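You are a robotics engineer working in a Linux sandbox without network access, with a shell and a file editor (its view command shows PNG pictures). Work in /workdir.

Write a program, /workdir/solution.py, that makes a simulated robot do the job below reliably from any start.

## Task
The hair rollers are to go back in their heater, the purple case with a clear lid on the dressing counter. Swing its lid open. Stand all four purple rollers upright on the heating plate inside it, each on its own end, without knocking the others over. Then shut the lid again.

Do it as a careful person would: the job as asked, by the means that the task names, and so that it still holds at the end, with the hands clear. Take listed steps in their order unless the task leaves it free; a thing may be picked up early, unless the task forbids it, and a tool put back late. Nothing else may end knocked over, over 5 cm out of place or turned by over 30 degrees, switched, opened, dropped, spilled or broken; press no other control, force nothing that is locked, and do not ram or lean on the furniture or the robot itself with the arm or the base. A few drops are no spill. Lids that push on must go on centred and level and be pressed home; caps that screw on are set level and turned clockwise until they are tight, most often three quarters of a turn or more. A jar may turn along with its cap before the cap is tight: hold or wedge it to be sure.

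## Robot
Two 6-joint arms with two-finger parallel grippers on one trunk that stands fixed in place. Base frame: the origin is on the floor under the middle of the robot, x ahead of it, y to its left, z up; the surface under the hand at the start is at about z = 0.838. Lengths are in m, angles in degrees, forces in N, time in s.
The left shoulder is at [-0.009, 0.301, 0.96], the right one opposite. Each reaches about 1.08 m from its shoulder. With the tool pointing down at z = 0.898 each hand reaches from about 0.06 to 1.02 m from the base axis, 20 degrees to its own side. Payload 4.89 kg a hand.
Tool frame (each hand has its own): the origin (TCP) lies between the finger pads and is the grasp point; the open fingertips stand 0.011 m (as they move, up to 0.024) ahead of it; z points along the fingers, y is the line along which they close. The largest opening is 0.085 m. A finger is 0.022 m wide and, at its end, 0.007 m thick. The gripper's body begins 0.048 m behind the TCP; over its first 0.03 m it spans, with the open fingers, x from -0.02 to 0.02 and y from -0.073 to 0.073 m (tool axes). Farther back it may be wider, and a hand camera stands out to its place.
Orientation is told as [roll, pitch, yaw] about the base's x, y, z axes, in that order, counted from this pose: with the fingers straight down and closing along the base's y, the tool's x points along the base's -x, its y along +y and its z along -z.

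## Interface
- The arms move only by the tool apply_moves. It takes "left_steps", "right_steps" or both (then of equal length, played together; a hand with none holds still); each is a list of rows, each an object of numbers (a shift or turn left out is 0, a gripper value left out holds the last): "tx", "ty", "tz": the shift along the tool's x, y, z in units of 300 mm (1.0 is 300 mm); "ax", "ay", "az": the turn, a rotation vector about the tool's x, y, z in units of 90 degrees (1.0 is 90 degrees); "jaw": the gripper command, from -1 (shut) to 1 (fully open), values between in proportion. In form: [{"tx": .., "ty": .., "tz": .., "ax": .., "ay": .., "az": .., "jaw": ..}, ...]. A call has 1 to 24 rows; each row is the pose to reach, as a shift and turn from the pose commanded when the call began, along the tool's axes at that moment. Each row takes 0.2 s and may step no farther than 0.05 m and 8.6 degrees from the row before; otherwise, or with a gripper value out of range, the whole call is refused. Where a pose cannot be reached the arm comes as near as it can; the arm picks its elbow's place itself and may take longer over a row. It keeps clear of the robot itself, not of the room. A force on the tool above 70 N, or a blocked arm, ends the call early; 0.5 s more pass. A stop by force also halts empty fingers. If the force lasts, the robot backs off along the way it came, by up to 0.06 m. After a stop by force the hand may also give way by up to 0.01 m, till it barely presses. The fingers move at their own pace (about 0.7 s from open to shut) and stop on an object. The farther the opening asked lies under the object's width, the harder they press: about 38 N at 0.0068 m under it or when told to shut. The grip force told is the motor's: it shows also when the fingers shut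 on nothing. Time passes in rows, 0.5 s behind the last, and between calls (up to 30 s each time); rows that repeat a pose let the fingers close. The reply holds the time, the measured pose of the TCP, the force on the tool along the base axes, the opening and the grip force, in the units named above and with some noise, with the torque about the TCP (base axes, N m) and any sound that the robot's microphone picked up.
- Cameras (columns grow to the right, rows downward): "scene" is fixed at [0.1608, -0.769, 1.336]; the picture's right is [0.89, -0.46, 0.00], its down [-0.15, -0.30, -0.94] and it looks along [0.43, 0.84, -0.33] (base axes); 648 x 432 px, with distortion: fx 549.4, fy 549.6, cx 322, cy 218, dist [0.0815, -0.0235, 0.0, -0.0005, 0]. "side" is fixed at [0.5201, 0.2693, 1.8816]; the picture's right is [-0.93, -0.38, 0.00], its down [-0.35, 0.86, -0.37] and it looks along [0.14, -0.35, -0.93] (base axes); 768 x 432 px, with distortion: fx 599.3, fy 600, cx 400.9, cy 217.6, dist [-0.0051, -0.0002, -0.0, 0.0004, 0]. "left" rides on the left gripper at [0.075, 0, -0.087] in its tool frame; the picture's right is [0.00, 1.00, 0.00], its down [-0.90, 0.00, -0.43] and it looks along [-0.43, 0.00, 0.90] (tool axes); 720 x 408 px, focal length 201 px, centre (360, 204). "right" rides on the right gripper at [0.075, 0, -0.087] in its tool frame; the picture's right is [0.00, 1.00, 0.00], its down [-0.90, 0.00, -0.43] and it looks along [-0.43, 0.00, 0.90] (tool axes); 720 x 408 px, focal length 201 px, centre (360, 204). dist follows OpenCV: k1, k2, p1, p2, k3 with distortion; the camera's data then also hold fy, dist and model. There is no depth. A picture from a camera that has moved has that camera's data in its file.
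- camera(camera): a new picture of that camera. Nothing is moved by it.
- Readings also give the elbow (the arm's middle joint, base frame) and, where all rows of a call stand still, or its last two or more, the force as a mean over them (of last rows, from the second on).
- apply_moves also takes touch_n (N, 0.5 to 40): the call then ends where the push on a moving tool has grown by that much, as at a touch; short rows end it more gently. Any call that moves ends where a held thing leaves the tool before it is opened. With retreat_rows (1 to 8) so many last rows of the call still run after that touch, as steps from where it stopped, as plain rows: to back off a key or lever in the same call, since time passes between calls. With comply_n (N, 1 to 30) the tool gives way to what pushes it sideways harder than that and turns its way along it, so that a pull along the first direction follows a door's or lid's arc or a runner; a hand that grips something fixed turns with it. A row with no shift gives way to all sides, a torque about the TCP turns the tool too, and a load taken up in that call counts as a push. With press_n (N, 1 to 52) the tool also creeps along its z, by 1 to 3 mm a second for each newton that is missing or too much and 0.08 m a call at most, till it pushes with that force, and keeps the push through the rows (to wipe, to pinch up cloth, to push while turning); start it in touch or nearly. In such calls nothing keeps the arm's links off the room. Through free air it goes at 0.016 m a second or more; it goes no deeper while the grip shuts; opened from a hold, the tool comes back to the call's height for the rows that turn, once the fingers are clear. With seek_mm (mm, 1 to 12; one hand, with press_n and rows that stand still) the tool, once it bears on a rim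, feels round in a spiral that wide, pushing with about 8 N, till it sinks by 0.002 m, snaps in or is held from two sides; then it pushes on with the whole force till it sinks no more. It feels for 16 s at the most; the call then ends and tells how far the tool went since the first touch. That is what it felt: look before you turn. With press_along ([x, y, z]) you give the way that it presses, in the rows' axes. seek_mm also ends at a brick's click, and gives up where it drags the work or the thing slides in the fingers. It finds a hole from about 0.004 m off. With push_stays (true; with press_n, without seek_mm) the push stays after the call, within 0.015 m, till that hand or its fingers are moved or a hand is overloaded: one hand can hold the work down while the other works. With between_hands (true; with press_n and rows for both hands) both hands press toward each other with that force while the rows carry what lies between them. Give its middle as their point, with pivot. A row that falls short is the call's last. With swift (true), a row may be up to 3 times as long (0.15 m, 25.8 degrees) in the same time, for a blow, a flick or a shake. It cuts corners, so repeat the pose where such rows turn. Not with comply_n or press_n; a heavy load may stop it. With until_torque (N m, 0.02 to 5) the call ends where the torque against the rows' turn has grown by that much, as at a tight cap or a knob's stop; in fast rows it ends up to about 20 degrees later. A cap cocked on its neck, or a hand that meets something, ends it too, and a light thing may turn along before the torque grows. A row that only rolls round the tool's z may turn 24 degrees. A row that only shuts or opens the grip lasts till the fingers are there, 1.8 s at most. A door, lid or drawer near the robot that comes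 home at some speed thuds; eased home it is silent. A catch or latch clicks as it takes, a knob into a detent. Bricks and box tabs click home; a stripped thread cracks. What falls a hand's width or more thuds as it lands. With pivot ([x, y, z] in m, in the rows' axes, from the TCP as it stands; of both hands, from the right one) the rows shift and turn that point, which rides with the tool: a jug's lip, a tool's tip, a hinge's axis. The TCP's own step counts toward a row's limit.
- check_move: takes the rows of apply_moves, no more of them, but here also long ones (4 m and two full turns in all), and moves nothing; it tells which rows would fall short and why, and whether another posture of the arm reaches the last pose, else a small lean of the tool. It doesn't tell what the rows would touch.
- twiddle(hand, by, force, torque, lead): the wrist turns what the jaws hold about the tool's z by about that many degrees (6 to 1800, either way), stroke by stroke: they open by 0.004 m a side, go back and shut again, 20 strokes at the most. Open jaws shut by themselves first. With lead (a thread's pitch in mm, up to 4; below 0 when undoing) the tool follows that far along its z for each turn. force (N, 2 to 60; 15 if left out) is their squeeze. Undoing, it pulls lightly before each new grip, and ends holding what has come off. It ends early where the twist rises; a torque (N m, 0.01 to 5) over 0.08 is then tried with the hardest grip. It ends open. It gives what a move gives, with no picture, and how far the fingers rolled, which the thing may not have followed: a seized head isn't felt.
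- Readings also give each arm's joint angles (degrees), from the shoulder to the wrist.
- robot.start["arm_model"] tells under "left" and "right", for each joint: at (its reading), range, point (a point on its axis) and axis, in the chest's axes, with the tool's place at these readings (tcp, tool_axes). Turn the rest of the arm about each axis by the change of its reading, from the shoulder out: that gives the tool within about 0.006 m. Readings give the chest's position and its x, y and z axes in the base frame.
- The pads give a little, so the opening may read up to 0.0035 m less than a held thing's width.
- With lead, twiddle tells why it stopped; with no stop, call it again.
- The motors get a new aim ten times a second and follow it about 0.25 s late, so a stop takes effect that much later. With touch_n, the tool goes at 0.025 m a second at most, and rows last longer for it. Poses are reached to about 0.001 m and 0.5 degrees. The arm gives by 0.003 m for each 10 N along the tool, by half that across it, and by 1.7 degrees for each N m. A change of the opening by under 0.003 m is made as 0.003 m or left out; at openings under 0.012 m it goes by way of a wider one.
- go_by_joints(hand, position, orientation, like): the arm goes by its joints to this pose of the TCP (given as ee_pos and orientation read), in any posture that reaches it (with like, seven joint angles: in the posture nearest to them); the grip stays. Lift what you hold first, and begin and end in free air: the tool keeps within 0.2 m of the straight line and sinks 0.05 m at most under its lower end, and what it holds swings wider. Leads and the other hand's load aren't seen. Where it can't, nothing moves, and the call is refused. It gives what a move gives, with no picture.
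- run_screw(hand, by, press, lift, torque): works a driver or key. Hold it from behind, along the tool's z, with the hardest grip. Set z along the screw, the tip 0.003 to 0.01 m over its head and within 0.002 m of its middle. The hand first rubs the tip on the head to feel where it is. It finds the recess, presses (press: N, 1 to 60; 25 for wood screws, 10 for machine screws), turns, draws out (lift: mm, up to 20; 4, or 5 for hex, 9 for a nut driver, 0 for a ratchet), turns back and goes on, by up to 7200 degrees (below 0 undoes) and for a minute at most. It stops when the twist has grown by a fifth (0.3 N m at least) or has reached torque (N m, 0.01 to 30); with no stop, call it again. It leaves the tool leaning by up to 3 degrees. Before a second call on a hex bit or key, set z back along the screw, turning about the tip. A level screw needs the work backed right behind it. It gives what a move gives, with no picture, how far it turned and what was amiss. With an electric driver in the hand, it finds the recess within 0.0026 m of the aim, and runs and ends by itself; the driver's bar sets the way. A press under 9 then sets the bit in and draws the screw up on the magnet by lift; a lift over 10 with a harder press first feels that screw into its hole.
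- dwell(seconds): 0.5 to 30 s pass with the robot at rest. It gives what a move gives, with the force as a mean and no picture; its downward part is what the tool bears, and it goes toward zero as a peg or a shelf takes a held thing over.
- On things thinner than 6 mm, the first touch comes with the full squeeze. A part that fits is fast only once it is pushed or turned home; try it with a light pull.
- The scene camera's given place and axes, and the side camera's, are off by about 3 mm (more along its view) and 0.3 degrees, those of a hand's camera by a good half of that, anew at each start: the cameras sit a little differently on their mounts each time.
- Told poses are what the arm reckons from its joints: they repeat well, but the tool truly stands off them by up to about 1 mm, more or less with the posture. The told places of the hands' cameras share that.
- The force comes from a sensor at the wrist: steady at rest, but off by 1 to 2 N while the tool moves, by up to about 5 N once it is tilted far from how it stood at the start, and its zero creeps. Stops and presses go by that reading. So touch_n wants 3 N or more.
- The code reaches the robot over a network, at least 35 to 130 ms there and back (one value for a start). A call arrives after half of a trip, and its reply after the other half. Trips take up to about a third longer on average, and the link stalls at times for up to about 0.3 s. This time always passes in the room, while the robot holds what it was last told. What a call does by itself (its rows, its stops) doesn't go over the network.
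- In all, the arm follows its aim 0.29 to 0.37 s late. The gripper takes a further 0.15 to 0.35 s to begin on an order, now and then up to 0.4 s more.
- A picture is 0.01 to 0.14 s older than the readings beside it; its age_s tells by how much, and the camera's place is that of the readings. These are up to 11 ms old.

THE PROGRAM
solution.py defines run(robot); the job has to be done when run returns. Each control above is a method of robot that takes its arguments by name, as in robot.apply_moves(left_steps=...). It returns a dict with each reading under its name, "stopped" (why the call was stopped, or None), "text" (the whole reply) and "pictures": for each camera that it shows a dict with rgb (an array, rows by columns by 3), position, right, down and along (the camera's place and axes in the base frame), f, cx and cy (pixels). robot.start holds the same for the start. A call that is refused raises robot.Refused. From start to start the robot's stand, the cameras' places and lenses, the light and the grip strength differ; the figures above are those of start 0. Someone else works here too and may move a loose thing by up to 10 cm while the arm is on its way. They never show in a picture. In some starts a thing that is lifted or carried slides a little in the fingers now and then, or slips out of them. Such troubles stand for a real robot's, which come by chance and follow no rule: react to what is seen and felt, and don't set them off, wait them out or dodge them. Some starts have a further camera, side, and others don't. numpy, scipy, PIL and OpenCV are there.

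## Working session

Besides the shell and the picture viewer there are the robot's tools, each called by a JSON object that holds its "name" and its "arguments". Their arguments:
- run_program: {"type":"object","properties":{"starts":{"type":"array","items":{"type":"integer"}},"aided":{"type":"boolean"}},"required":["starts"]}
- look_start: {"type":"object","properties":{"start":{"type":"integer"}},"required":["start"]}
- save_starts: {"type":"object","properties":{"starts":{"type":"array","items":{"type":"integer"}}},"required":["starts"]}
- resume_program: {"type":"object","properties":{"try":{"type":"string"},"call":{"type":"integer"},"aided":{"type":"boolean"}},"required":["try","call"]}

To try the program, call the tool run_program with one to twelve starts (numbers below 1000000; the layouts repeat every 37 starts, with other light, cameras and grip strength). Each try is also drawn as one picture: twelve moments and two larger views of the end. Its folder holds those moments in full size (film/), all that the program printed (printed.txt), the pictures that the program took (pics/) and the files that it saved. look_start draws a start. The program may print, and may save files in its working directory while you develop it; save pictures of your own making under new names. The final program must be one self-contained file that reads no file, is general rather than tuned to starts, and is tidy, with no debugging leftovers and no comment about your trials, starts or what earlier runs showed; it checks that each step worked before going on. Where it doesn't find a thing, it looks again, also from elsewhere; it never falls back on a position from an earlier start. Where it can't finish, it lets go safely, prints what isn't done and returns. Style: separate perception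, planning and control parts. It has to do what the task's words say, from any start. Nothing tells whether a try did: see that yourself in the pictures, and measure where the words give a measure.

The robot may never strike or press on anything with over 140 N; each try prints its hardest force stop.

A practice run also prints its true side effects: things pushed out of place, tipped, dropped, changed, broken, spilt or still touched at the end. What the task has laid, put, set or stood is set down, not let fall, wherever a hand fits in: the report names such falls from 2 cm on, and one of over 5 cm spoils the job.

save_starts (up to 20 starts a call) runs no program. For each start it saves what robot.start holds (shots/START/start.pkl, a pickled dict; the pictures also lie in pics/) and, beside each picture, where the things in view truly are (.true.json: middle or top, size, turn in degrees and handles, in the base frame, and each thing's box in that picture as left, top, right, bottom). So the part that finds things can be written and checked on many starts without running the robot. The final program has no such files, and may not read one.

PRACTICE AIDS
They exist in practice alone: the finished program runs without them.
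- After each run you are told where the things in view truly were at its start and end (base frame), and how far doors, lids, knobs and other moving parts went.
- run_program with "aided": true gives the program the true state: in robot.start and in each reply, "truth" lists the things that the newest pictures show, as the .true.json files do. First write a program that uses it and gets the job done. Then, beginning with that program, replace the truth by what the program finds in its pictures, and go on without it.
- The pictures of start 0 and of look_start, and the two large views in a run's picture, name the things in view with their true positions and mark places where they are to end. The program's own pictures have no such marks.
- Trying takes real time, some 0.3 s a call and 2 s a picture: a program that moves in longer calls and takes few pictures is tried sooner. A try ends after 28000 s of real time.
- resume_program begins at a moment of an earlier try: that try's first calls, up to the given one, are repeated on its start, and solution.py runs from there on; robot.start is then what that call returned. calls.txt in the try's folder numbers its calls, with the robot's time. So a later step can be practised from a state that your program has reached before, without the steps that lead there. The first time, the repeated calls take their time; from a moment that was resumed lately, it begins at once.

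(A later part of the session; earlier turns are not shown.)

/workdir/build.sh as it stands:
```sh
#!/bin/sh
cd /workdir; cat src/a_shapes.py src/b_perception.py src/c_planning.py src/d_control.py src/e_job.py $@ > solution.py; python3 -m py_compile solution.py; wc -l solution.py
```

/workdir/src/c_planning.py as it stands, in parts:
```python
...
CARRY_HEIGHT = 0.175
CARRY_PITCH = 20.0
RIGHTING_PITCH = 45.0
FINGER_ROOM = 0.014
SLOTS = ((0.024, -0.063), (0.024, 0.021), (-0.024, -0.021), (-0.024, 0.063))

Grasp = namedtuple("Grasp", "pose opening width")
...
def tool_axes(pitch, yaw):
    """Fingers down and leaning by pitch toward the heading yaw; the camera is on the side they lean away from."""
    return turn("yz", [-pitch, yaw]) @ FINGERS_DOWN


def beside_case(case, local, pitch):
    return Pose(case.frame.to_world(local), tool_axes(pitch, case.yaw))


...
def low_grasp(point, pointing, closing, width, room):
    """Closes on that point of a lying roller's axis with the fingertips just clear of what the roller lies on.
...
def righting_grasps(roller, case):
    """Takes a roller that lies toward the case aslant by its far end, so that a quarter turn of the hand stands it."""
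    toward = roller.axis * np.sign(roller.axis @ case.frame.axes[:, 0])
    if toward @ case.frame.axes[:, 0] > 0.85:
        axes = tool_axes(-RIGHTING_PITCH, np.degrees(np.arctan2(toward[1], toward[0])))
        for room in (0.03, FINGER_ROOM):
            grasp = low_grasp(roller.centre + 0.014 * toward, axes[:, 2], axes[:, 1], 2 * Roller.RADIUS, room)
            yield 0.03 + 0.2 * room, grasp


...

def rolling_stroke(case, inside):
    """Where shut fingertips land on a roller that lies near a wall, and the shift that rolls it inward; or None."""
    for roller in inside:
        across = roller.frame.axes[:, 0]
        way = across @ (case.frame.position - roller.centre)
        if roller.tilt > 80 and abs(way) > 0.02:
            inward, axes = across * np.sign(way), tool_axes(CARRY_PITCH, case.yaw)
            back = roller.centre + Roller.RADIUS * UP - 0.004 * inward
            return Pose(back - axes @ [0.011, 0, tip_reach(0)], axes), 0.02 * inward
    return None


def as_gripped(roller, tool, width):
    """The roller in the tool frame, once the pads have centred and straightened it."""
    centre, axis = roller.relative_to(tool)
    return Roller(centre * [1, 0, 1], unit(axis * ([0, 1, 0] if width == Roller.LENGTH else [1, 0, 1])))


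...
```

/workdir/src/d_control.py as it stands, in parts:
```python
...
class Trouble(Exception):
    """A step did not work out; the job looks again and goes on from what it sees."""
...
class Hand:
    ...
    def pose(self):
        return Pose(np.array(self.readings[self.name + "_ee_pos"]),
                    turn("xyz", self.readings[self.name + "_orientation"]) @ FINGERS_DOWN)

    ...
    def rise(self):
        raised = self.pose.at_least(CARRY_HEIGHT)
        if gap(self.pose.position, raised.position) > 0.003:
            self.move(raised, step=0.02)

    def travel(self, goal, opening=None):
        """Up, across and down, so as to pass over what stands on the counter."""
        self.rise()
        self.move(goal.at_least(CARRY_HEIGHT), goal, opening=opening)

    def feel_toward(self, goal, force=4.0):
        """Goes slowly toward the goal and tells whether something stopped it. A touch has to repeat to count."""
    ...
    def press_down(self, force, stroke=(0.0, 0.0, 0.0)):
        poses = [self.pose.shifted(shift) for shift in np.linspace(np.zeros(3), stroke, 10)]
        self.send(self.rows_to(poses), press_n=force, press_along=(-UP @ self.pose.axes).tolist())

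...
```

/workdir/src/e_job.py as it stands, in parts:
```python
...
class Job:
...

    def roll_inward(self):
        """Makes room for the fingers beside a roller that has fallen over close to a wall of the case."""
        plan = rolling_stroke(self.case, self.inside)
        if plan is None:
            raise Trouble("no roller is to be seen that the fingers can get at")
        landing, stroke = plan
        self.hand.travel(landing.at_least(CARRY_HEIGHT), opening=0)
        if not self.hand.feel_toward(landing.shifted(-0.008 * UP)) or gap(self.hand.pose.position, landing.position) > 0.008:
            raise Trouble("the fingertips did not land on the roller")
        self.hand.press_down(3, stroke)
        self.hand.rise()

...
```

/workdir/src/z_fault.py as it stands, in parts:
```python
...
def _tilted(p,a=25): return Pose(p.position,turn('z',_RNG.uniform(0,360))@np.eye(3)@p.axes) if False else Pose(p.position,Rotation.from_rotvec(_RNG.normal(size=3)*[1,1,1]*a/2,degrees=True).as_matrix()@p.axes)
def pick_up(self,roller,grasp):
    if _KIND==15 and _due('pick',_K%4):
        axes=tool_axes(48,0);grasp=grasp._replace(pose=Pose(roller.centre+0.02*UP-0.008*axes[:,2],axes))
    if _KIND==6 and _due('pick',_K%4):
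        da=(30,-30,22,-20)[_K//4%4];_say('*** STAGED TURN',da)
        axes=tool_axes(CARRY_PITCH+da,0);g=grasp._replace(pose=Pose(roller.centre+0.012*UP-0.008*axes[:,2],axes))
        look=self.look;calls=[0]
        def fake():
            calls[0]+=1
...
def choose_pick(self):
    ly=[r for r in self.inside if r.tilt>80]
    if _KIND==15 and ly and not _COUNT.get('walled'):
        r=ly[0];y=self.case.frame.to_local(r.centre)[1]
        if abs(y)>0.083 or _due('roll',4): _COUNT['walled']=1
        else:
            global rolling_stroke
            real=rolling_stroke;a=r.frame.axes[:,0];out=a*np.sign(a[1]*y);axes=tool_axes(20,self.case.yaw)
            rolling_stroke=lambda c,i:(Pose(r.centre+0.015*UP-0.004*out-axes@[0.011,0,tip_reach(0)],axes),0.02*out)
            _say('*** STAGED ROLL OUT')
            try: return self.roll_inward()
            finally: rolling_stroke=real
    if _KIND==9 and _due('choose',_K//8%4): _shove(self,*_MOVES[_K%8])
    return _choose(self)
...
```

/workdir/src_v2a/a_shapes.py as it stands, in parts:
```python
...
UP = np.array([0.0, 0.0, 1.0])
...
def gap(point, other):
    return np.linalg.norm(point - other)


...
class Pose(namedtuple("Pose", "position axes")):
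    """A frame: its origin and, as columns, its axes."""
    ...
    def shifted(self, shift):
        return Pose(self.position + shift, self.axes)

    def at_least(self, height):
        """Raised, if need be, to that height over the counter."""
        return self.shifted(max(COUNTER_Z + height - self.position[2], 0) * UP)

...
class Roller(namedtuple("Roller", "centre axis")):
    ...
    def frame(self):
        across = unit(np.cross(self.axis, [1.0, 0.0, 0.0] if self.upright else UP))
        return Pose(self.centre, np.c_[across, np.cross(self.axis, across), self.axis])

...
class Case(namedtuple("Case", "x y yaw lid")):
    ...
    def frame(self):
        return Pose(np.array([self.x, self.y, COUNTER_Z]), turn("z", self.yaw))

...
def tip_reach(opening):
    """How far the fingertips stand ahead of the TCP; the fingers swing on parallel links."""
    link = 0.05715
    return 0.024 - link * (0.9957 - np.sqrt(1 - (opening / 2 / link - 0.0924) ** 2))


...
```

```bash
cd /workdir && python3 - <<'EOF'
s=open('src/c_planning.py').read()
a=s.index('def rolling_stroke(');b=s.index('def as_gripped(')
s=s[:a]+'''def dragging_stroke(case, inside):
    """Where the fingertips cradle the back of a roller lying near a wall, and the shift that drags it off; or None."""
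    for roller in inside:
        across = roller.frame.axes[:, 0]
        way = across @ (case.frame.position - roller.centre)
        if roller.tilt > 80 and abs(way) > 0.02:
            axes = tool_axes(CARRY_PITCH, heading_of(roller))
            back = roller.centre + np.sqrt(Roller.RADIUS ** 2 - (CRADLE_OPENING / 2) ** 2) * UP
            return Pose(back - axes @ [0.011, 0, tip_reach(CRADLE_OPENING)], axes), 0.025 * np.sign(way) * across
    return None


'''+s[b:]
s=s.replace("FINGER_ROOM = 0.014\n","FINGER_ROOM = 0.014\nCRADLE_OPENING = 0.014\n")
s=s.replace('''def beside_case(''','''def heading_of(roller):
    """The way that a lying roller points, away from the robot."""
    return (np.degrees(np.arctan2(roller.axis[1], roller.axis[0])) + 90) % 180 - 90


def beside_case(''')
s=s.replace('''    toward = roller.axis * np.sign(roller.axis @ case.frame.axes[:, 0])
    if toward @ case.frame.axes[:, 0] > 0.85:
        axes = tool_axes(-RIGHTING_PITCH, np.degrees(np.arctan2(toward[1], toward[0])))
        for room in (0.03, FINGER_ROOM):
            grasp = low_grasp(roller.centre + 0.014 * toward, axes[:, 2], axes[:, 1], 2 * Roller.RADIUS, room)
            yield 0.03 + 0.2 * room, grasp
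''','''    if abs(heading_of(roller) - case.yaw) < 30:
        axes = tool_axes(-RIGHTING_PITCH, heading_of(roller))
        point = roller.centre + 0.014 * np.sign(roller.axis[0]) * roller.axis
        for room in (0.03, FINGER_ROOM):
            yield 0.03 + 0.2 * room, low_grasp(point, axes[:, 2], axes[:, 1], 2 * Roller.RADIUS, room)
''')
open('src/c_planning.py','w').write(s)
s=open('src/e_job.py').read()
a=s.index("    def roll_inward(");b=s.index("    def pick_up(")
s=s[:a]+'''    def drag_inward(self):
        """Makes room for the fingers beside a roller that has fallen over close to a wall of the case."""
        hand, plan = self.hand, dragging_stroke(self.case, self.inside)
        if plan is None:
            raise Trouble("no roller is to be seen that the fingers can get at")
        cradle, stroke = plan
        hand.travel(cradle.at_least(CARRY_HEIGHT), CRADLE_OPENING)
        if not hand.feel_toward(cradle.shifted(-0.008 * UP)) or gap(hand.pose.position, cradle.position) > 0.008:
            raise Trouble("the fingertips did not land on the roller")
        hand.press_down(2, stroke)
        hand.rise()

'''+s[b:]
s=s.replace("self.roll_inward()","self.drag_inward()")
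open('src/e_job.py','w').write(s)
s=open('src/z_fault.py').read()
s=s.replace("rolling_stroke","dragging_stroke").replace("roll_inward","drag_inward").replace("axes=tool_axes(20,self.case.yaw)\n","axes=tool_axes(20,heading_of(r))\n").replace("r.centre+0.015*UP-0.004*out-axes@[0.011,0,tip_reach(0)],axes),0.02*out)","r.centre+0.0133*UP-axes@[0.011,0,tip_reach(0.014)],axes),min(0.025,0.087-abs(y))*out)").replace("abs(y)>0.083","abs(y)>0.08")
open('src/z_fault.py','w').write(s)
EOF
sed -i 's/rolling_stroke/dragging_stroke/g' src/z_dev.py
./build.sh src/z_dev.py src/z_fault.py
```

```text
1378 solution.py
```

{"name": "run_program", "arguments": {"starts": [601500], "aided": true}}

```text
start 601500: the program ran to its end; ended at 383 s after 240 calls; force stops 0; side effects: none; picture: runs/020_start601500/film.png
truly, at the start (base frame, m): heated roller set lid middle [0.799, -0.02, 0.952], turned to -0.0 degrees (shut 0.0, open 105.0); heated roller middle [0.465, 0.131, 0.87], turned -90.0 degrees; roller set's heating plate top [0.8, -0.02, 0.873], turned -90.0 degrees; heated roller middle [0.465, 0.031, 0.87], turned -90.0 degrees; heated roller middle [0.465, -0.069, 0.87], turned -90.0 degrees; heated roller middle [0.405, -0.149, 0.87], turned -90.0 degrees; steamer nozzle middle [0.696, -0.3, 1.003], turned to -0.0 degrees (shut 0.0, open 30.0); UV steriliser start button middle [0.544, 0.2, 0.868], slid to -0.0 (shut 0.0, open 0.002); UV steriliser lid middle [0.599, 0.27, 0.905], turned to -0.0 degrees (shut 0.0, open 105.0); facial steamer power button middle [0.72, -0.3, 0.928], slid to -0.0 (shut 0.0, open 0.002); UV steriliser middle [0.6, 0.27, 0.868], turned -90.0 degrees; make-up brush middle [0.624, 0.115, 0.849], turned -90.0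 degrees; wax pot's bail middle [0.575, -0.53, 0.899], turned to -0.0 degrees (shut 0.0, open 180.0); spectacles middle [0.63, -0.4, 0.848], turned -90.0 degrees; dental retainer middle [0.641, -0.186, 0.844], turned -70.0 degrees; ultrasonic cleaner start button middle [0.714, 0.265, 0.881], slid to -0.0 (shut 0.0, open 0.002)
truly, at the end (base frame, m): heated roller set lid middle [0.804, -0.021, 0.952], turned to -0.0 degrees (shut 0.0, open 105.0); heated roller middle [0.828, 0.001, 0.905], turned -88.0 degrees; roller set's heating plate top [0.805, -0.021, 0.873], turned -90.0 degrees; heated roller middle [0.829, -0.084, 0.905], turned -90.0 degrees; heated roller middle [0.78, 0.043, 0.905], turned 90.0 degrees; heated roller middle [0.781, -0.041, 0.905], turned -89.0 degrees; wax pot's bail middle [0.575, -0.53, 0.899], turned to -0.0 degrees (shut 0.0, open 180.0); steamer nozzle middle [0.696, -0.3, 1.003], turned to -0.0 degrees (shut 0.0, open 30.0); wax pot middle [0.61, -0.53, 0.871], turned -90.0 degrees; UV steriliser lid middle [0.599, 0.27, 0.905], turned to -0.0 degrees (shut 0.0, open 105.0); spectacles middle [0.63, -0.4, 0.848], turned -90.0 degrees
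truly, parts that move: heated roller set lid turns from 0 (shut) to 105 (open) degrees: -0 at the start, -0 to 101.2 on the way, -0 at the end; steamer nozzle turns from 0 (shut) to 30 (open) degrees: -0 at the start, -0 to -0 on the way, -0 at the end; UV steriliser start button slides from 0 (shut) to 2 (open) mm: -0 at the start, -0 to -0 on the way, -0 at the end; UV steriliser lid turns from 0 (shut) to 105 (open) degrees: -0 at the start, -0 to -0 on the way, -0 at the end; facial steamer power button slides from 0 (shut) to 2 (open) mm: -0 at the start, -0 to -0 on the way, -0 at the end; wax pot's bail turns from 0 (shut) to 180 (open) degrees: -0 at the start, -0 to -0 on the way, -0 at the end; ultrasonic cleaner start button slides from 0 (shut) to 2 (open) mm: -0 at the start, -0 to -0 on the way, -0 at the end; heated roller set switch turns from 0 (shut) to 14 (open) degrees: -0 at the start, -0 to -0 on the way, -0 at the end
Trouble: staged topple
The rollers stand in the shut case.
```

```bash
cd /workdir && awk '/ROLL OUT/{on=1} on' runs/020_start601500/trace.txt | head -90 | sed 's/R\[0.4[0-9]*, [-0-9.]*, 0.87\]t0 //g' | grep  "STAGED\|press_n\|survey\|stroke\|next_pick\|>>>" | cut -c1-190 | head -30
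```

```text
*** STAGED ROLL OUT
44    r 73.3 [0.8001, -0.0714, 0.9286] [0.1, -20.0, -10.7] F [-0.3, 0.6, 3.7] op 0.0143 0.2 {'press_n': 2}  
47 pic 14 survey_case TRUE L100.3 R[0.8, -0.06, 0.888]t90y-100.0 C[0.801, -0.021]y0
49 pic 15 survey_case TRUE L100.3 R[0.8, -0.06, 0.888]t90y-100.0 C[0.801, -0.021]y0
*** STAGED ROLL OUT
53    r 90.1 [0.7977, -0.085, 0.9287] [0.1, -20.0, -10.5] F [-1.6, 0.4, 3.5] op 0.014 0.2 {'press_n': 2}  
56 pic 16 survey_case TRUE L100.4 R[0.797, -0.079, 0.888]t90y-100.0 C[0.801, -0.021]y0
58 pic 17 survey_case TRUE L100.4 R[0.797, -0.079, 0.888]t90y-100.0 C[0.801, -0.021]y0
*** STAGED ROLL OUT
62    r 106.9 [0.7953, -0.1049, 0.9285] [0.1, -20.0, -10.9] F [0.0, -0.2, 2.6] op 0.0135 0.1 {'press_n': 2}  
65 pic 18 survey_case TRUE L100.6 R[0.791, -0.111, 0.887]t90y80.0 C[0.801, -0.021]y0
67 pic 19 survey_case TRUE L100.6 R[0.791, -0.111, 0.887]t90y80.0 C[0.801, -0.021]y0
       next_pick None
       dragging_stroke (array([ 0.793, -0.112,  0.928]), array([ 0.004,  0.025, -0.   ]))   0.0s
75    r 129.5 [0.797, -0.0881, 0.9279] [-0.3, -20.1, -9.7] F [-1.1, -1.2, 2.6] op 0.014 0.2 {'press_n': 2}  
78 pic 22 survey_case TRUE L100.9 R[0.794, -0.094, 0.887]t90y80.0 C[0.801, -0.021]y0
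80 pic 23 survey_case TRUE L100.9 R[0.794, -0.094, 0.887]t90y80.0 C[0.801, -0.021]y0
       next_pick ('R([0.7954, -0.0944, 0.888] t=90 [-0.98, 0.18, 0.0])', [0.7963, -0.0897, 0.8951], [0.01, 0.03, -1.0], [-0.98, 0.18, 0.0], 0.078, 0.064)
101 pic 29 survey_case TRUE L100.9 R[0.464, -0.072, 0.853]t90y90.0 C[0.801, -0.021]y0
103 pic 30 survey_case TRUE L100.9 R[0.464, -0.072, 0.853]t90y90.0 C[0.801, -0.021]y0
       next_pick ('R([0.4639, 0.0306, 0.87] t=0)', [0.4612, 0.0306, 0.8895], [0.34, -0.0, -0.94], [0.0, 1.0, 0.0], 0.06, 0.03)
```

{"name": "run_program", "arguments": {"starts": [600900,600909,600919,601100,601104,601108,601201,601204], "aided": true}}

```text
start 600900: the program ran to its end; ended at 236 s after 158 calls; force stops 0; side effects: roller set was pushed out of place; picture: runs/021_start600900/film.png
truly, at the start (base frame, m): heated roller set lid middle [0.849, -0.07, 0.952], turned to -0.0 degrees (shut 0.0, open 105.0); heated roller middle [0.515, 0.081, 0.87], turned -90.0 degrees; roller set's heating plate top [0.85, -0.07, 0.873], turned -90.0 degrees; heated roller middle [0.515, -0.019, 0.87], turned -90.0 degrees; heated roller middle [0.515, -0.119, 0.87], turned -90.0 degrees; heated roller middle [0.455, -0.199, 0.87], turned -90.0 degrees; UV steriliser start button middle [0.594, 0.15, 0.868], slid to -0.0 (shut 0.0, open 0.002); UV steriliser lid middle [0.649, 0.22, 0.905], turned to -0.0 degrees (shut 0.0, open 105.0); UV steriliser middle [0.65, 0.22, 0.868], turned -90.0 degrees; steamer nozzle middle [0.746, -0.35, 1.003], turned to -0.0 degrees (shut 0.0, open 30.0); make-up brush middle [0.674, 0.065, 0.849], turned -90.0 degrees
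truly, at the end (base frame, m): heated roller set lid middle [0.848, -0.012, 0.952], turned to -0.0 degrees (shut 0.0, open 105.0); heated roller middle [0.824, -0.032, 0.905], turned -90.0 degrees; roller set's heating plate top [0.849, -0.012, 0.873], turned -91.0 degrees; heated roller middle [0.873, 0.009, 0.905], turned -90.0 degrees; heated roller middle [0.871, -0.076, 0.905], turned -91.0 degrees; heated roller middle [0.826, 0.052, 0.905], turned -89.0 degrees; wax pot's bail middle [0.625, -0.58, 0.899], turned to -0.0 degrees (shut 0.0, open 180.0); steamer nozzle middle [0.746, -0.35, 1.003], turned to -0.0 degrees (shut 0.0, open 30.0); wax pot middle [0.66, -0.58, 0.871], turned -90.0 degrees
truly, parts that move: heated roller set lid turns from 0 (shut) to 105 (open) degrees: -0 at the start, -0 to 105 on the way, -0 at the end; UV steriliser start button slides from 0 (shut) to 2 (open) mm: -0 at the start, -0 to -0 on the way, -0 at the end; UV steriliser lid turns from 0 (shut) to 105 (open) degrees: -0 at the start, -0 to -0 on the way, -0 at the end; steamer nozzle turns from 0 (shut) to 30 (open) degrees: -0 at the start, -0 to -0 on the way, -0 at the end; heated roller set switch turns from 0 (shut) to 14 (open) degrees: -0 at the start, -0 to -0 on the way, -0 at the end; ultrasonic cleaner lid turns from 0 (shut) to 105 (open) degrees: -0 at the start, -0 to -0 on the way, -0 at the end; ultrasonic cleaner start button slides from 0 (shut) to 2 (open) mm: -0 at the start, -0 to -0 on the way, -0 at the end; facial steamer power button slides from 0 (shut) to 2 (open) mm: -0 at the start, -0 to -0 on the way, -0 at the end
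Trouble: the case is not where it was
Trouble: the lid's tab was missed
The rollers stand in the shut case.

start 600909: the program ran to its end; ended at 252 s after 158 calls; force stops 0; side effects: roller set was pushed out of place; picture: runs/021_start600909/film.png
truly, at the start (base frame, m): heated roller set lid middle [0.849, -0.02, 0.952], turned to -0.0 degrees (shut 0.0, open 105.0); heated roller middle [0.515, 0.131, 0.87], turned -90.0 degrees; roller set's heating plate top [0.85, -0.02, 0.873], turned -90.0 degrees; heated roller middle [0.515, 0.031, 0.87], turned -90.0 degrees; heated roller middle [0.515, -0.069, 0.87], turned -90.0 degrees; heated roller middle [0.455, -0.149, 0.87], turned -90.0 degrees
truly, at the end (base frame, m): heated roller set lid middle [0.778, -0.025, 0.952], turned to -0.0 degrees (shut 0.0, open 105.0); heated roller middle [0.756, -0.047, 0.905], turned -98.0 degrees; roller set's heating plate top [0.779, -0.025, 0.873], turned -88.0 degrees; heated roller middle [0.801, -0.003, 0.905], turned -81.0 degrees; heated roller middle [0.804, -0.085, 0.905], turned -88.0 degrees; heated roller middle [0.753, 0.037, 0.905], turned -90.0 degrees; wax pot's bail middle [0.625, -0.53, 0.899], turned to -0.0 degrees (shut 0.0, open 180.0); steamer nozzle middle [0.746, -0.3, 1.003], turned to -0.0 degrees (shut 0.0, open 30.0); wax pot middle [0.66, -0.53, 0.871], turned -90.0 degrees; UV steriliser lid middle [0.649, 0.27, 0.905], turned to -0.0 degrees (shut 0.0, open 105.0)
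truly, parts that move: heated roller set lid turns from 0 (shut) to 105 (open) degrees: -0 at the start, -0 to 105 on the way, -0 at the end; UV steriliser lid turns from 0 (shut) to 105 (open) degrees: -0 at the start, -0 to -0 on the way, -0 at the end; heated roller set switch turns from 0 (shut) to 14 (open) degrees: -0 at the start, -0 to -0 on the way, -0 at the end; ultrasonic cleaner lid turns from 0 (shut) to 105 (open) degrees: -0 at the start, -0 to -0 on the way, -0 at the end; ultrasonic cleaner start button slides from 0 (shut) to 2 (open) mm: -0 at the start, -0 to -0 on the way, -0 at the end; steamer nozzle turns from 0 (shut) to 30 (open) degrees: -0 at the start, -0 to -0 on the way, -0 at the end; facial steamer power button slides from 0 (shut) to 2 (open) mm: -0 at the start, -0 to -0 on the way, -0 at the end; UV steriliser start button slides from 0 (shut) to 2 (open) mm: -0 at the start, -0 to -0 on the way, -0 at the end
Trouble: the case is not where it was
Trouble: the lid's tab was missed
The rollers stand in the shut case.

start 600919: the program ran to its end; ended at 233 s after 158 calls; force stops 0; side effects: roller set was pushed out of place; picture: runs/021_start600919/film.png
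truly, at the start (base frame, m): heated roller set lid middle [0.849, -0.02, 0.952], turned to -0.0 degrees (shut 0.0, open 105.0); heated roller middle [0.515, 0.131, 0.87], turned -90.0 degrees; roller set's heating plate top [0.85, -0.02, 0.873], turned -90.0 degrees; heated roller middle [0.515, 0.031, 0.87], turned -90.0 degrees; heated roller middle [0.515, -0.069, 0.87], turned -90.0 degrees; heated roller middle [0.455, -0.149, 0.87], turned -90.0 degrees; steamer nozzle middle [0.746, -0.3, 1.003], turned to -0.0 degrees (shut 0.0, open 30.0); facial steamer power button middle [0.77, -0.3, 0.928], slid to -0.0 (shut 0.0, open 0.002); silver bangle middle [0.63, -0.12, 0.842], turned -90.0 degrees; dental retainer middle [0.691, -0.186, 0.844], turned -70.0 degrees; UV steriliser start button middle [0.594, 0.2, 0.868], slid to -0.0 (shut 0.0, open 0.002); UV steriliser lid middle [0.649, 0.27, 0.905], turned to -0.0 degrees (shut 0.0, open 105.0); spectacles middle [0.68, -0.4, 0.848], turned -90.0 degrees; wax pot's bail middle [0.625, -0.53, 0.899], turned to -0.0 degrees (shut 0.0, open 180.0); heated roller set switch middle [0.776, -0.095, 0.873], turned to -0.0 degrees (shut 0.0, open 14.0); UV steriliser middle [0.65, 0.27, 0.868], turned -90.0 degrees
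truly, at the end (base frame, m): heated roller set lid middle [0.797, -0.068, 0.952], turned to -0.0 degrees (shut 0.0, open 105.0); heated roller middle [0.78, -0.093, 0.905], turned -75.0 degrees; roller set's heating plate top [0.798, -0.068, 0.873], turned -76.0 degrees; heated roller middle [0.836, -0.123, 0.905], turned -74.0 degrees; heated roller middle [0.816, -0.043, 0.905], turned -74.0 degrees; heated roller middle [0.759, -0.012, 0.905], turned -90.0 degrees; wax pot's bail middle [0.625, -0.53, 0.899], turned to -0.0 degrees (shut 0.0, open 180.0); steamer nozzle middle [0.746, -0.3, 1.003], turned to -0.0 degrees (shut 0.0, open 30.0); wax pot middle [0.66, -0.53, 0.871], turned -90.0 degrees; UV steriliser lid middle [0.649, 0.27, 0.905], turned to -0.0 degrees (shut 0.0, open 105.0)
truly, parts that move: heated roller set lid turns from 0 (shut) to 105 (open) degrees: -0 at the start, -0 to 105 on the way, -0 at the end; steamer nozzle turns from 0 (shut) to 30 (open) degrees: -0 at the start, -0 to -0 on the way, -0 at the end; facial steamer power button slides from 0 (shut) to 2 (open) mm: -0 at the start, -0 to -0 on the way, -0 at the end; UV steriliser start button slides from 0 (shut) to 2 (open) mm: -0 at the start, -0 to -0 on the way, -0 at the end; UV steriliser lid turns from 0 (shut) to 105 (open) degrees: -0 at the start, -0 to -0 on the way, -0 at the end; wax pot's bail turns from 0 (shut) to 180 (open) degrees: -0 at the start, -0 to -0 on the way, -0 at the end; heated roller set switch turns from 0 (shut) to 14 (open) degrees: -0 at the start, -0 to -0 on the way, -0 at the end; ultrasonic cleaner lid turns from 0 (shut) to 105 (open) degrees: -0 at the start, -0 to -0 on the way, -0 at the end
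Trouble: the case is not where it was
Trouble: the lid's tab was missed
The rollers stand in the shut case.

start 601100: the program ran to its end; ended at 230 s after 155 calls; force stops 0; side effects: none; picture: runs/021_start601100/film.png
truly, at the start (base frame, m): heated roller set lid middle [0.799, -0.02, 0.952], turned to -0.0 degrees (shut 0.0, open 105.0); heated roller middle [0.465, 0.131, 0.87], turned -90.0 degrees; roller set's heating plate top [0.8, -0.02, 0.873], turned -90.0 degrees; heated roller middle [0.465, 0.031, 0.87], turned -90.0 degrees; heated roller middle [0.465, -0.069, 0.87], turned -90.0 degrees; heated roller middle [0.405, -0.149, 0.87], turned -90.0 degrees; UV steriliser lid middle [0.599, 0.27, 0.905], turned to -0.0 degrees (shut 0.0, open 105.0); UV steriliser start button middle [0.543, 0.2, 0.868], slid to -0.0 (shut 0.0, open 0.002); UV steriliser middle [0.6, 0.27, 0.868], turned -90.0 degrees
truly, at the end (base frame, m): heated roller set lid middle [0.8, -0.019, 0.952], turned to -0.0 degrees (shut 0.0, open 105.0); heated roller middle [0.825, 0.003, 0.905], turned -89.0 degrees; roller set's heating plate top [0.802, -0.019, 0.873], turned -90.0 degrees; heated roller middle [0.825, -0.08, 0.905], turned -91.0 degrees; heated roller middle [0.776, -0.039, 0.905], turned -75.0 degrees; heated roller middle [0.777, 0.044, 0.905], turned -90.0 degrees; wax pot's bail middle [0.575, -0.53, 0.899], turned to -0.0 degrees (shut 0.0, open 180.0); steamer nozzle middle [0.696, -0.3, 1.003], turned to -0.0 degrees (shut 0.0, open 30.0); wax pot middle [0.61, -0.53, 0.871], turned -90.0 degrees; UV steriliser lid middle [0.599, 0.27, 0.905], turned to -0.0 degrees (shut 0.0, open 105.0); spectacles middle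 [0.63, -0.4, 0.848], turned -90.0 degrees
truly, parts that move: heated roller set lid turns from 0 (shut) to 105 (open) degrees: -0 at the start, -0 to 100.2 on the way, -0 at the end; UV steriliser lid turns from 0 (shut) to 105 (open) degrees: -0 at the start, -0 to -0 on the way, -0 at the end; UV steriliser start button slides from 0 (shut) to 2 (open) mm: -0 at the start, -0 to -0 on the way, -0 at the end; heated roller set switch turns from 0 (shut) to 14 (open) degrees: -0 at the start, -0 to -0 on the way, -0 at the end; ultrasonic cleaner lid turns from 0 (shut) to 105 (open) degrees: -0 at the start, -0 to -0 on the way, -0 at the end; ultrasonic cleaner start button slides from 0 (shut) to 2 (open) mm: -0 at the start, -0 to -0 on the way, -0 at the end; steamer nozzle turns from 0 (shut) to 30 (open) degrees: -0 at the start, -0 to -0 on the way, -0 at the end; facial steamer power button slides from 0 (shut) to 2 (open) mm: -0 at the start, -0 to -0 on the way, -0 at the end
Trouble: the roller is not where it was
The rollers stand in the shut case.

start 601104: the program ran to its end; ended at 232 s after 155 calls; force stops 0; side effects: none; picture: runs/021_start601104/film.png
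truly, at the start (base frame, m): heated roller set lid middle [0.849, -0.02, 0.952], turned to -0.0 degrees (shut 0.0, open 105.0); heated roller middle [0.515, 0.131, 0.87], turned -90.0 degrees; roller set's heating plate top [0.85, -0.02, 0.873], turned -90.0 degrees; heated roller middle [0.515, 0.031, 0.87], turned -90.0 degrees; heated roller middle [0.515, -0.069, 0.87], turned -90.0 degrees; heated roller middle [0.455, -0.149, 0.87], turned -90.0 degrees
truly, at the end (base frame, m): heated roller set lid middle [0.851, -0.019, 0.952], turned to -0.0 degrees (shut 0.0, open 105.0); heated roller middle [0.827, -0.038, 0.905], turned -91.0 degrees; roller set's heating plate top [0.852, -0.019, 0.873], turned -91.0 degrees; heated roller middle [0.876, 0.003, 0.905], turned -90.0 degrees; heated roller middle [0.874, -0.082, 0.905], turned -90.0 degrees; heated roller middle [0.828, 0.044, 0.905], turned -82.0 degrees; wax pot's bail middle [0.625, -0.53, 0.899], turned to -0.0 degrees (shut 0.0, open 180.0); steamer nozzle middle [0.746, -0.3, 1.003], turned to -0.0 degrees (shut 0.0, open 30.0); wax pot middle [0.66, -0.53, 0.871], turned -90.0 degrees; UV steriliser lid middle [0.649, 0.27, 0.905], turned to -0.0 degrees (shut 0.0, open 105.0)
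truly, parts that move: heated roller set lid turns from 0 (shut) to 105 (open) degrees: -0 at the start, -0 to 100.1 on the way, -0 at the end; UV steriliser lid turns from 0 (shut) to 105 (open) degrees: -0 at the start, -0 to -0 on the way, -0 at the end; heated roller set switch turns from 0 (shut) to 14 (open) degrees: -0 at the start, -0 to -0 on the way, -0 at the end; ultrasonic cleaner lid turns from 0 (shut) to 105 (open) degrees: -0 at the start, -0 to -0 on the way, -0 at the end; ultrasonic cleaner start button slides from 0 (shut) to 2 (open) mm: -0 at the start, -0 to -0 on the way, -0 at the end; steamer nozzle turns from 0 (shut) to 30 (open) degrees: -0 at the start, -0 to -0 on the way, -0 at the end; facial steamer power button slides from 0 (shut) to 2 (open) mm: -0 at the start, -0 to -0 on the way, -0 at the end; UV steriliser start button slides from 0 (shut) to 2 (open) mm: -0 at the start, -0 to -0 on the way, -0 at the end
Trouble: the roller is not where it was
The rollers stand in the shut case.

start 601108: the program ran to its end; ended at 256 s after 170 calls; force stops 0; side effects: none; picture: runs/021_start601108/film.png
truly, at the start (base frame, m): heated roller set lid middle [0.849, -0.02, 0.952], turned to -0.0 degrees (shut 0.0, open 105.0); heated roller middle [0.515, 0.131, 0.87], turned -90.0 degrees; roller set's heating plate top [0.85, -0.02, 0.873], turned -90.0 degrees; heated roller middle [0.515, 0.031, 0.87], turned -90.0 degrees; heated roller middle [0.515, -0.069, 0.87], turned -90.0 degrees; heated roller middle [0.455, -0.149, 0.87], turned -90.0 degrees; steamer nozzle middle [0.746, -0.3, 1.003], turned to -0.0 degrees (shut 0.0, open 30.0); facial steamer power button middle [0.77, -0.3, 0.928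], slid to -0.0 (shut 0.0, open 0.002); silver bangle middle [0.63, -0.12, 0.842], turned -90.0 degrees; dental retainer middle [0.691, -0.186, 0.844], turned -70.0 degrees; heated roller set switch middle [0.776, -0.095, 0.873], turned to -0.0 degrees (shut 0.0, open 14.0); spectacles middle [0.68, -0.4, 0.848], turned -90.0 degrees
truly, at the end (base frame, m): heated roller set lid middle [0.851, -0.02, 0.952], turned to -0.0 degrees (shut 0.0, open 105.0); heated roller middle [0.824, -0.041, 0.905], turned 0.0 degrees; roller set's heating plate top [0.852, -0.02, 0.873], turned -91.0 degrees; heated roller middle [0.875, -0.084, 0.905], turned -90.0 degrees; heated roller middle [0.877, 0.0, 0.905], turned -90.0 degrees; heated roller middle [0.83, 0.043, 0.905], turned -90.0 degrees; wax pot's bail middle [0.625, -0.53, 0.899], turned to -0.0 degrees (shut 0.0, open 180.0); steamer nozzle middle [0.746, -0.3, 1.003], turned to -0.0 degrees (shut 0.0, open 30.0); wax pot middle [0.66, -0.53, 0.871], turned -90.0 degrees; UV steriliser lid middle [0.649, 0.27, 0.905], turned to -0.0 degrees (shut 0.0, open 105.0)
truly, parts that move: heated roller set lid turns from 0 (shut) to 105 (open) degrees: -0 at the start, -0 to 100.1 on the way, -0 at the end; steamer nozzle turns from 0 (shut) to 30 (open) degrees: -0 at the start, -0 to -0 on the way, -0 at the end; facial steamer power button slides from 0 (shut) to 2 (open) mm: -0 at the start, -0 to -0 on the way, -0 at the end; heated roller set switch turns from 0 (shut) to 14 (open) degrees: -0 at the start, -0 to -0 on the way, -0 at the end; UV steriliser lid turns from 0 (shut) to 105 (open) degrees: -0 at the start, -0 to -0 on the way, -0 at the end; ultrasonic cleaner lid turns from 0 (shut) to 105 (open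) degrees: -0 at the start, -0 to -0 on the way, -0 at the end; ultrasonic cleaner start button slides from 0 (shut) to 2 (open) mm: -0 at the start, -0 to -0 on the way, -0 at the end; UV steriliser start button slides from 0 (shut) to 2 (open) mm: -0 at the start, -0 to -0 on the way, -0 at the end
Trouble: the roller is not where it was
Trouble: something is in the way of the fingers
The rollers stand in the shut case.

start 601201: the program ran to its end; ended at 230 s after 151 calls; force stops 0; side effects: roller set was pushed out of place; picture: runs/021_start601201/film.png
truly, at the start (base frame, m): heated roller set lid middle [0.849, -0.02, 0.952], turned to -0.0 degrees (shut 0.0, open 105.0); heated roller middle [0.515, 0.131, 0.87], turned -90.0 degrees; roller set's heating plate top [0.85, -0.02, 0.873], turned -90.0 degrees; heated roller middle [0.515, 0.031, 0.87], turned -90.0 degrees; heated roller middle [0.515, -0.069, 0.87], turned -90.0 degrees; heated roller middle [0.455, -0.149, 0.87], turned -90.0 degrees; UV steriliser start button middle [0.594, 0.2, 0.868], slid to -0.0 (shut 0.0, open 0.002); UV steriliser lid middle [0.649, 0.27, 0.905], turned to -0.0 degrees (shut 0.0, open 105.0); steamer nozzle middle [0.746, -0.3, 1.003], turned to -0.0 degrees (shut 0.0, open 30.0); UV steriliser middle [0.65, 0.27, 0.868], turned -90.0 degrees
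truly, at the end (base frame, m): heated roller set lid middle [0.78, -0.025, 0.952], turned to -0.0 degrees (shut 0.0, open 105.0); heated roller middle [0.76, -0.047, 0.905], turned -86.0 degrees; roller set's heating plate top [0.782, -0.024, 0.873], turned -85.0 degrees; heated roller middle [0.805, -0.002, 0.905], turned -85.0 degrees; heated roller middle [0.813, -0.083, 0.905], turned -83.0 degrees; heated roller middle [0.754, 0.036, 0.905], turned -87.0 degrees; wax pot's bail middle [0.625, -0.53, 0.899], turned to -0.0 degrees (shut 0.0, open 180.0); steamer nozzle middle [0.746, -0.3, 1.003], turned to -0.0 degrees (shut 0.0, open 30.0); wax pot middle [0.66, -0.53, 0.871], turned -90.0 degrees; UV steriliser lid middle [0.649, 0.27, 0.905], turned to -0.0 degrees (shut 0.0, open 105.0)
truly, parts that move: heated roller set lid turns from 0 (shut) to 105 (open) degrees: -0 at the start, -0 to 105 on the way, -0 at the end; UV steriliser start button slides from 0 (shut) to 2 (open) mm: -0 at the start, -0 to -0 on the way, -0 at the end; UV steriliser lid turns from 0 (shut) to 105 (open) degrees: -0 at the start, -0 to -0 on the way, -0 at the end; steamer nozzle turns from 0 (shut) to 30 (open) degrees: -0 at the start, -0 to -0 on the way, -0 at the end; heated roller set switch turns from 0 (shut) to 14 (open) degrees: -0 at the start, -0 to -0 on the way, -0 at the end; ultrasonic cleaner lid turns from 0 (shut) to 105 (open) degrees: -0 at the start, -0 to -0 on the way, -0 at the end; ultrasonic cleaner start button slides from 0 (shut) to 2 (open) mm: -0 at the start, -0 to -0 on the way, -0 at the end; facial steamer power button slides from 0 (shut) to 2 (open) mm: -0 at the start, -0 to -0 on the way, -0 at the end
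Trouble: the case is not where it was
The rollers stand in the shut case.

start 601204: the program ran to its end; ended at 232 s after 152 calls; force stops 0; side effects: none; picture: runs/021_start601204/film.png
truly, at the start (base frame, m): heated roller set lid middle [0.799, -0.02, 0.952], turned to -0.0 degrees (shut 0.0, open 105.0); heated roller middle [0.465, 0.131, 0.87], turned -90.0 degrees; roller set's heating plate top [0.8, -0.02, 0.873], turned -90.0 degrees; heated roller middle [0.465, 0.031, 0.87], turned -90.0 degrees; heated roller middle [0.465, -0.069, 0.87], turned -90.0 degrees; heated roller middle [0.405, -0.149, 0.87], turned -90.0 degrees; steamer nozzle middle [0.696, -0.3, 1.003], turned to -0.0 degrees (shut 0.0, open 30.0); UV steriliser lid middle [0.599, 0.27, 0.905], turned to -0.0 degrees (shut 0.0, open 105.0); UV steriliser start button middle [0.544, 0.2, 0.868], slid to -0.0 (shut 0.0, open 0.002); facial steamer power button middle [0.72, -0.3, 0.928], slid to -0.0 (shut 0.0, open 0.002); UV steriliser middle [0.6, 0.27, 0.868], turned -90.0 degrees; silver bangle middle [0.58, -0.12, 0.842], turned -90.0 degrees; dental retainer middle [0.641, -0.186, 0.844], turned -70.0 degrees; ultrasonic cleaner lid middle [0.789, 0.29, 0.96], turned to -0.0 degrees (shut 0.0, open 105.0); ultrasonic cleaner start button middle [0.714, 0.265, 0.881], slid to -0.0 (shut 0.0, open 0.002); make-up brush middle [0.624, 0.115, 0.849], turned -90.0 degrees
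truly, at the end (base frame, m): heated roller set lid middle [0.798, 0.03, 0.952], turned to -0.0 degrees (shut 0.0, open 105.0); heated roller middle [0.769, 0.019, 0.905], turned -110.0 degrees; roller set's heating plate top [0.799, 0.029, 0.873], turned -111.0 degrees; heated roller middle [0.799, -0.038, 0.905], turned -110.0 degrees; heated roller middle [0.828, 0.041, 0.905], turned -110.0 degrees; heated roller middle [0.798, 0.098, 0.905], turned -111.0 degrees; wax pot's bail middle [0.575, -0.53, 0.899], turned to -0.0 degrees (shut 0.0, open 180.0); steamer nozzle middle [0.696, -0.3, 1.003], turned to -0.0 degrees (shut 0.0, open 30.0); wax pot middle [0.61, -0.53, 0.871], turned -90.0 degrees; UV steriliser lid middle [0.599, 0.27, 0.905], turned to -0.0 degrees (shut 0.0, open 105.0); spectacles middle [0.63, -0.4, 0.848], turned -90.0 degrees
truly, parts that move: heated roller set lid turns from 0 (shut) to 105 (open) degrees: -0 at the start, -0 to 105 on the way, -0 at the end; steamer nozzle turns from 0 (shut) to 30 (open) degrees: -0 at the start, -0 to -0 on the way, -0 at the end; UV steriliser lid turns from 0 (shut) to 105 (open) degrees: -0 at the start, -0 to -0 on the way, -0 at the end; UV steriliser start button slides from 0 (shut) to 2 (open) mm: -0 at the start, -0 to -0 on the way, -0 at the end; facial steamer power button slides from 0 (shut) to 2 (open) mm: -0 at the start, -0 to -0 on the way, -0 at the end; ultrasonic cleaner lid turns from 0 (shut) to 105 (open) degrees: -0 at the start, -0 to -0 on the way, -0 at the end; ultrasonic cleaner start button slides from 0 (shut) to 2 (open) mm: -0 at the start, -0 to -0 on the way, -0 at the end; heated roller set switch turns from 0 (shut) to 14 (open) degrees: -0 at the start,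 -0 to -0 on the way, -0 at the end
Trouble: the case is not where it was
The rollers stand in the shut case.
```

```bash
cd /workdir && grep -B14 -A16 "in the way" runs/021_start601108/trace.txt | cut -c1-250 | grep -v find_case
```

```text
90 pic 29 survey_case TRUE L99.9 R[0.591, 0.131, 0.87]t0 R[0.875, -0.084, 0.905]t0 R[0.877, 0.0, 0.905]t0 R[0.455, -0.149, 0.87]t0 C[0.852, -0.02]y-1
       find_rollers [R([0.876, -0.0854, 0.905] t=0), R([0.8776, -0.0006, 0.905] t=0)]   0.2s
91    r 137.6 [0.582, -0.0794, 1.1078] [-0.2, -0.1, 0.2] F [0.3, 0.1, -0.6] op 0.0608 0.0   
92 pic 30 move_a_roller.search_counter.rollers_around TRUE L99.9 R[0.591, 0.131, 0.87]t0 R[0.875, -0.084, 0.905]t0 R[0.877, 0.0, 0.905]t0 R[0.455, -0.149, 0.87]t0 C[0.852, -0.02]y-1
93    r 139.7 [0.5829, 0.0404, 1.1076] [-0.3, -0.1, -0.2] F [-0.1, -0.1, -0.1] op 0.0608 0.0   
94 pic 31 move_a_roller.search_counter.rollers_around TRUE L99.9 R[0.591, 0.131, 0.87]t0 R[0.875, -0.084, 0.905]t0 R[0.877, 0.0, 0.905]t0 R[0.455, -0.149, 0.87]t0 C[0.852, -0.02]y-1
       find_rollers [R([0.5928, 0.1311, 0.87] t=0), R([0.4554, -0.1481, 0.87] t=0)]   0.3s
       next_pick ('R([0.5928, 0.1311, 0.87] t=0)', [0.5901, 0.1311, 0.8895], [0.34, -0.01, -0.94], [0.02, 1.0, 0.0], 0.06, 0.03)
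96    r 142.1 [0.59, 0.1314, 0.9509] [0.1, -19.9, -0.9] F [-0.9, -0.1, -0.2] op 0.0608 0.1   
97 pic 32 move_a_roller.pick_up.pick_up TRUE L99.9 R[0.591, 0.131, 0.87]t0 R[0.875, -0.084, 0.905]t0 R[0.877, 0.0, 0.905]t0 R[0.455, -0.149, 0.87]t0
       find_again R([0.5915, 0.1303, 0.87] t=0) was R([0.5928, 0.1311, 0.87] t=0) R([0.5915, 0.1303, 0.87] t=0) q=0.86
98    r 144.5 [0.59, 0.1311, 0.9226] [0.2, -19.9, -0.9] F [-1.2, -0.8, 0.2] op 0.0608 0.3 {'touch_n': 4.0} stopped in row 8 (right hand): the force on the tool changed by as much as was asked; the commanded pose now l 
99    r 145.6 [0.5898, 0.1312, 0.9225] [0.2, -19.9, -1.0] F [-0.7, -0.9, 1.0] op 0.0604 0.1 {'touch_n': 4.0} stopped in row 2 (right hand): the force on the tool changed by as much as was asked; the commanded pose now l 
>>> Trouble: something is in the way of the fingers
100    r 147.3 [0.589, 0.1313, 1.013] [0.1, -19.9, -0.9] F [-0.1, -0.3, -0.6] op 0.0608 0.1   
101    r 149.8 [0.7872, -0.0048, 1.0623] [0.0, -15.1, -1.0] F [-0.4, -0.1, -0.3] op 0.0604 0.1   
102 pic 33 survey_case TRUE L99.9 R[0.591, 0.131, 0.87]t0 R[0.875, -0.084, 0.905]t0 R[0.877, 0.0, 0.905]t0 R[0.455, -0.149, 0.87]t0 C[0.852, -0.02]y-1
103    r 151.5 [0.7858, -0.0942, 1.0637] [0.1, -15.2, -1.0] F [-0.3, -0.5, -0.2] op 0.0608 0.0   
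104 pic 34 survey_case TRUE L99.9 R[0.591, 0.131, 0.87]t0 R[0.875, -0.084, 0.905]t0 R[0.877, 0.0, 0.905]t0 R[0.455, -0.149, 0.87]t0 C[0.852, -0.02]y-1
       find_rollers [R([0.8753, -0.0844, 0.905] t=0), R([0.8775, -0.0003, 0.905] t=0)]   0.2s
105    r 154.3 [0.5829, -0.0794, 1.1087] [-0.1, 0.0, 0.0] F [-0.1, -0.1, 0.1] op 0.0608 0.1   
106 pic 35 move_a_roller.search_counter.rollers_around TRUE L99.9 R[0.591, 0.131, 0.87]t0 R[0.875, -0.084, 0.905]t0 R[0.877, 0.0, 0.905]t0 R[0.455, -0.149, 0.87]t0 C[0.852, -0.02]y-1
107    r 156.2 [0.5838, 0.0404, 1.1077] [-0.2, 0.0, 0.0] F [0.1, -0.5, -0.7] op 0.0608 0.1   
108 pic 36 move_a_roller.search_counter.rollers_around TRUE L99.9 R[0.591, 0.131, 0.87]t0 R[0.875, -0.084, 0.905]t0 R[0.877, 0.0, 0.905]t0 R[0.455, -0.149, 0.87]t0 C[0.852, -0.02]y-1
       find_rollers [R([0.5926, 0.1311, 0.87] t=0), R([0.4552, -0.1481, 0.87] t=0)]   0.3s
       next_pick ('R([0.5926, 0.1311, 0.87] t=0)', [0.5927, 0.1339, 0.8895], [-0.01, -0.34, -0.94], [1.0, -0.02, 0.0], 0.06, 0.03)
110    r 160.7 [0.592, 0.1335, 0.9512] [-0.1, -20.0, -91.5] F [-0.6, 0.0, 0.4] op 0.0608 0.2   
111 pic 37 move_a_roller.pick_up.pick_up TRUE L99.9 R[0.591, 0.131, 0.87]t0 R[0.875, -0.084, 0.905]t0 R[0.877, 0.0, 0.905]t0 R[0.455, -0.149, 0.87]t0
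       find_again R([0.5907, 0.1272, 0.87] t=0) was R([0.5926, 0.1311, 0.87] t=0) R([0.5907, 0.1272, 0.87] t=0) q=0.78
```

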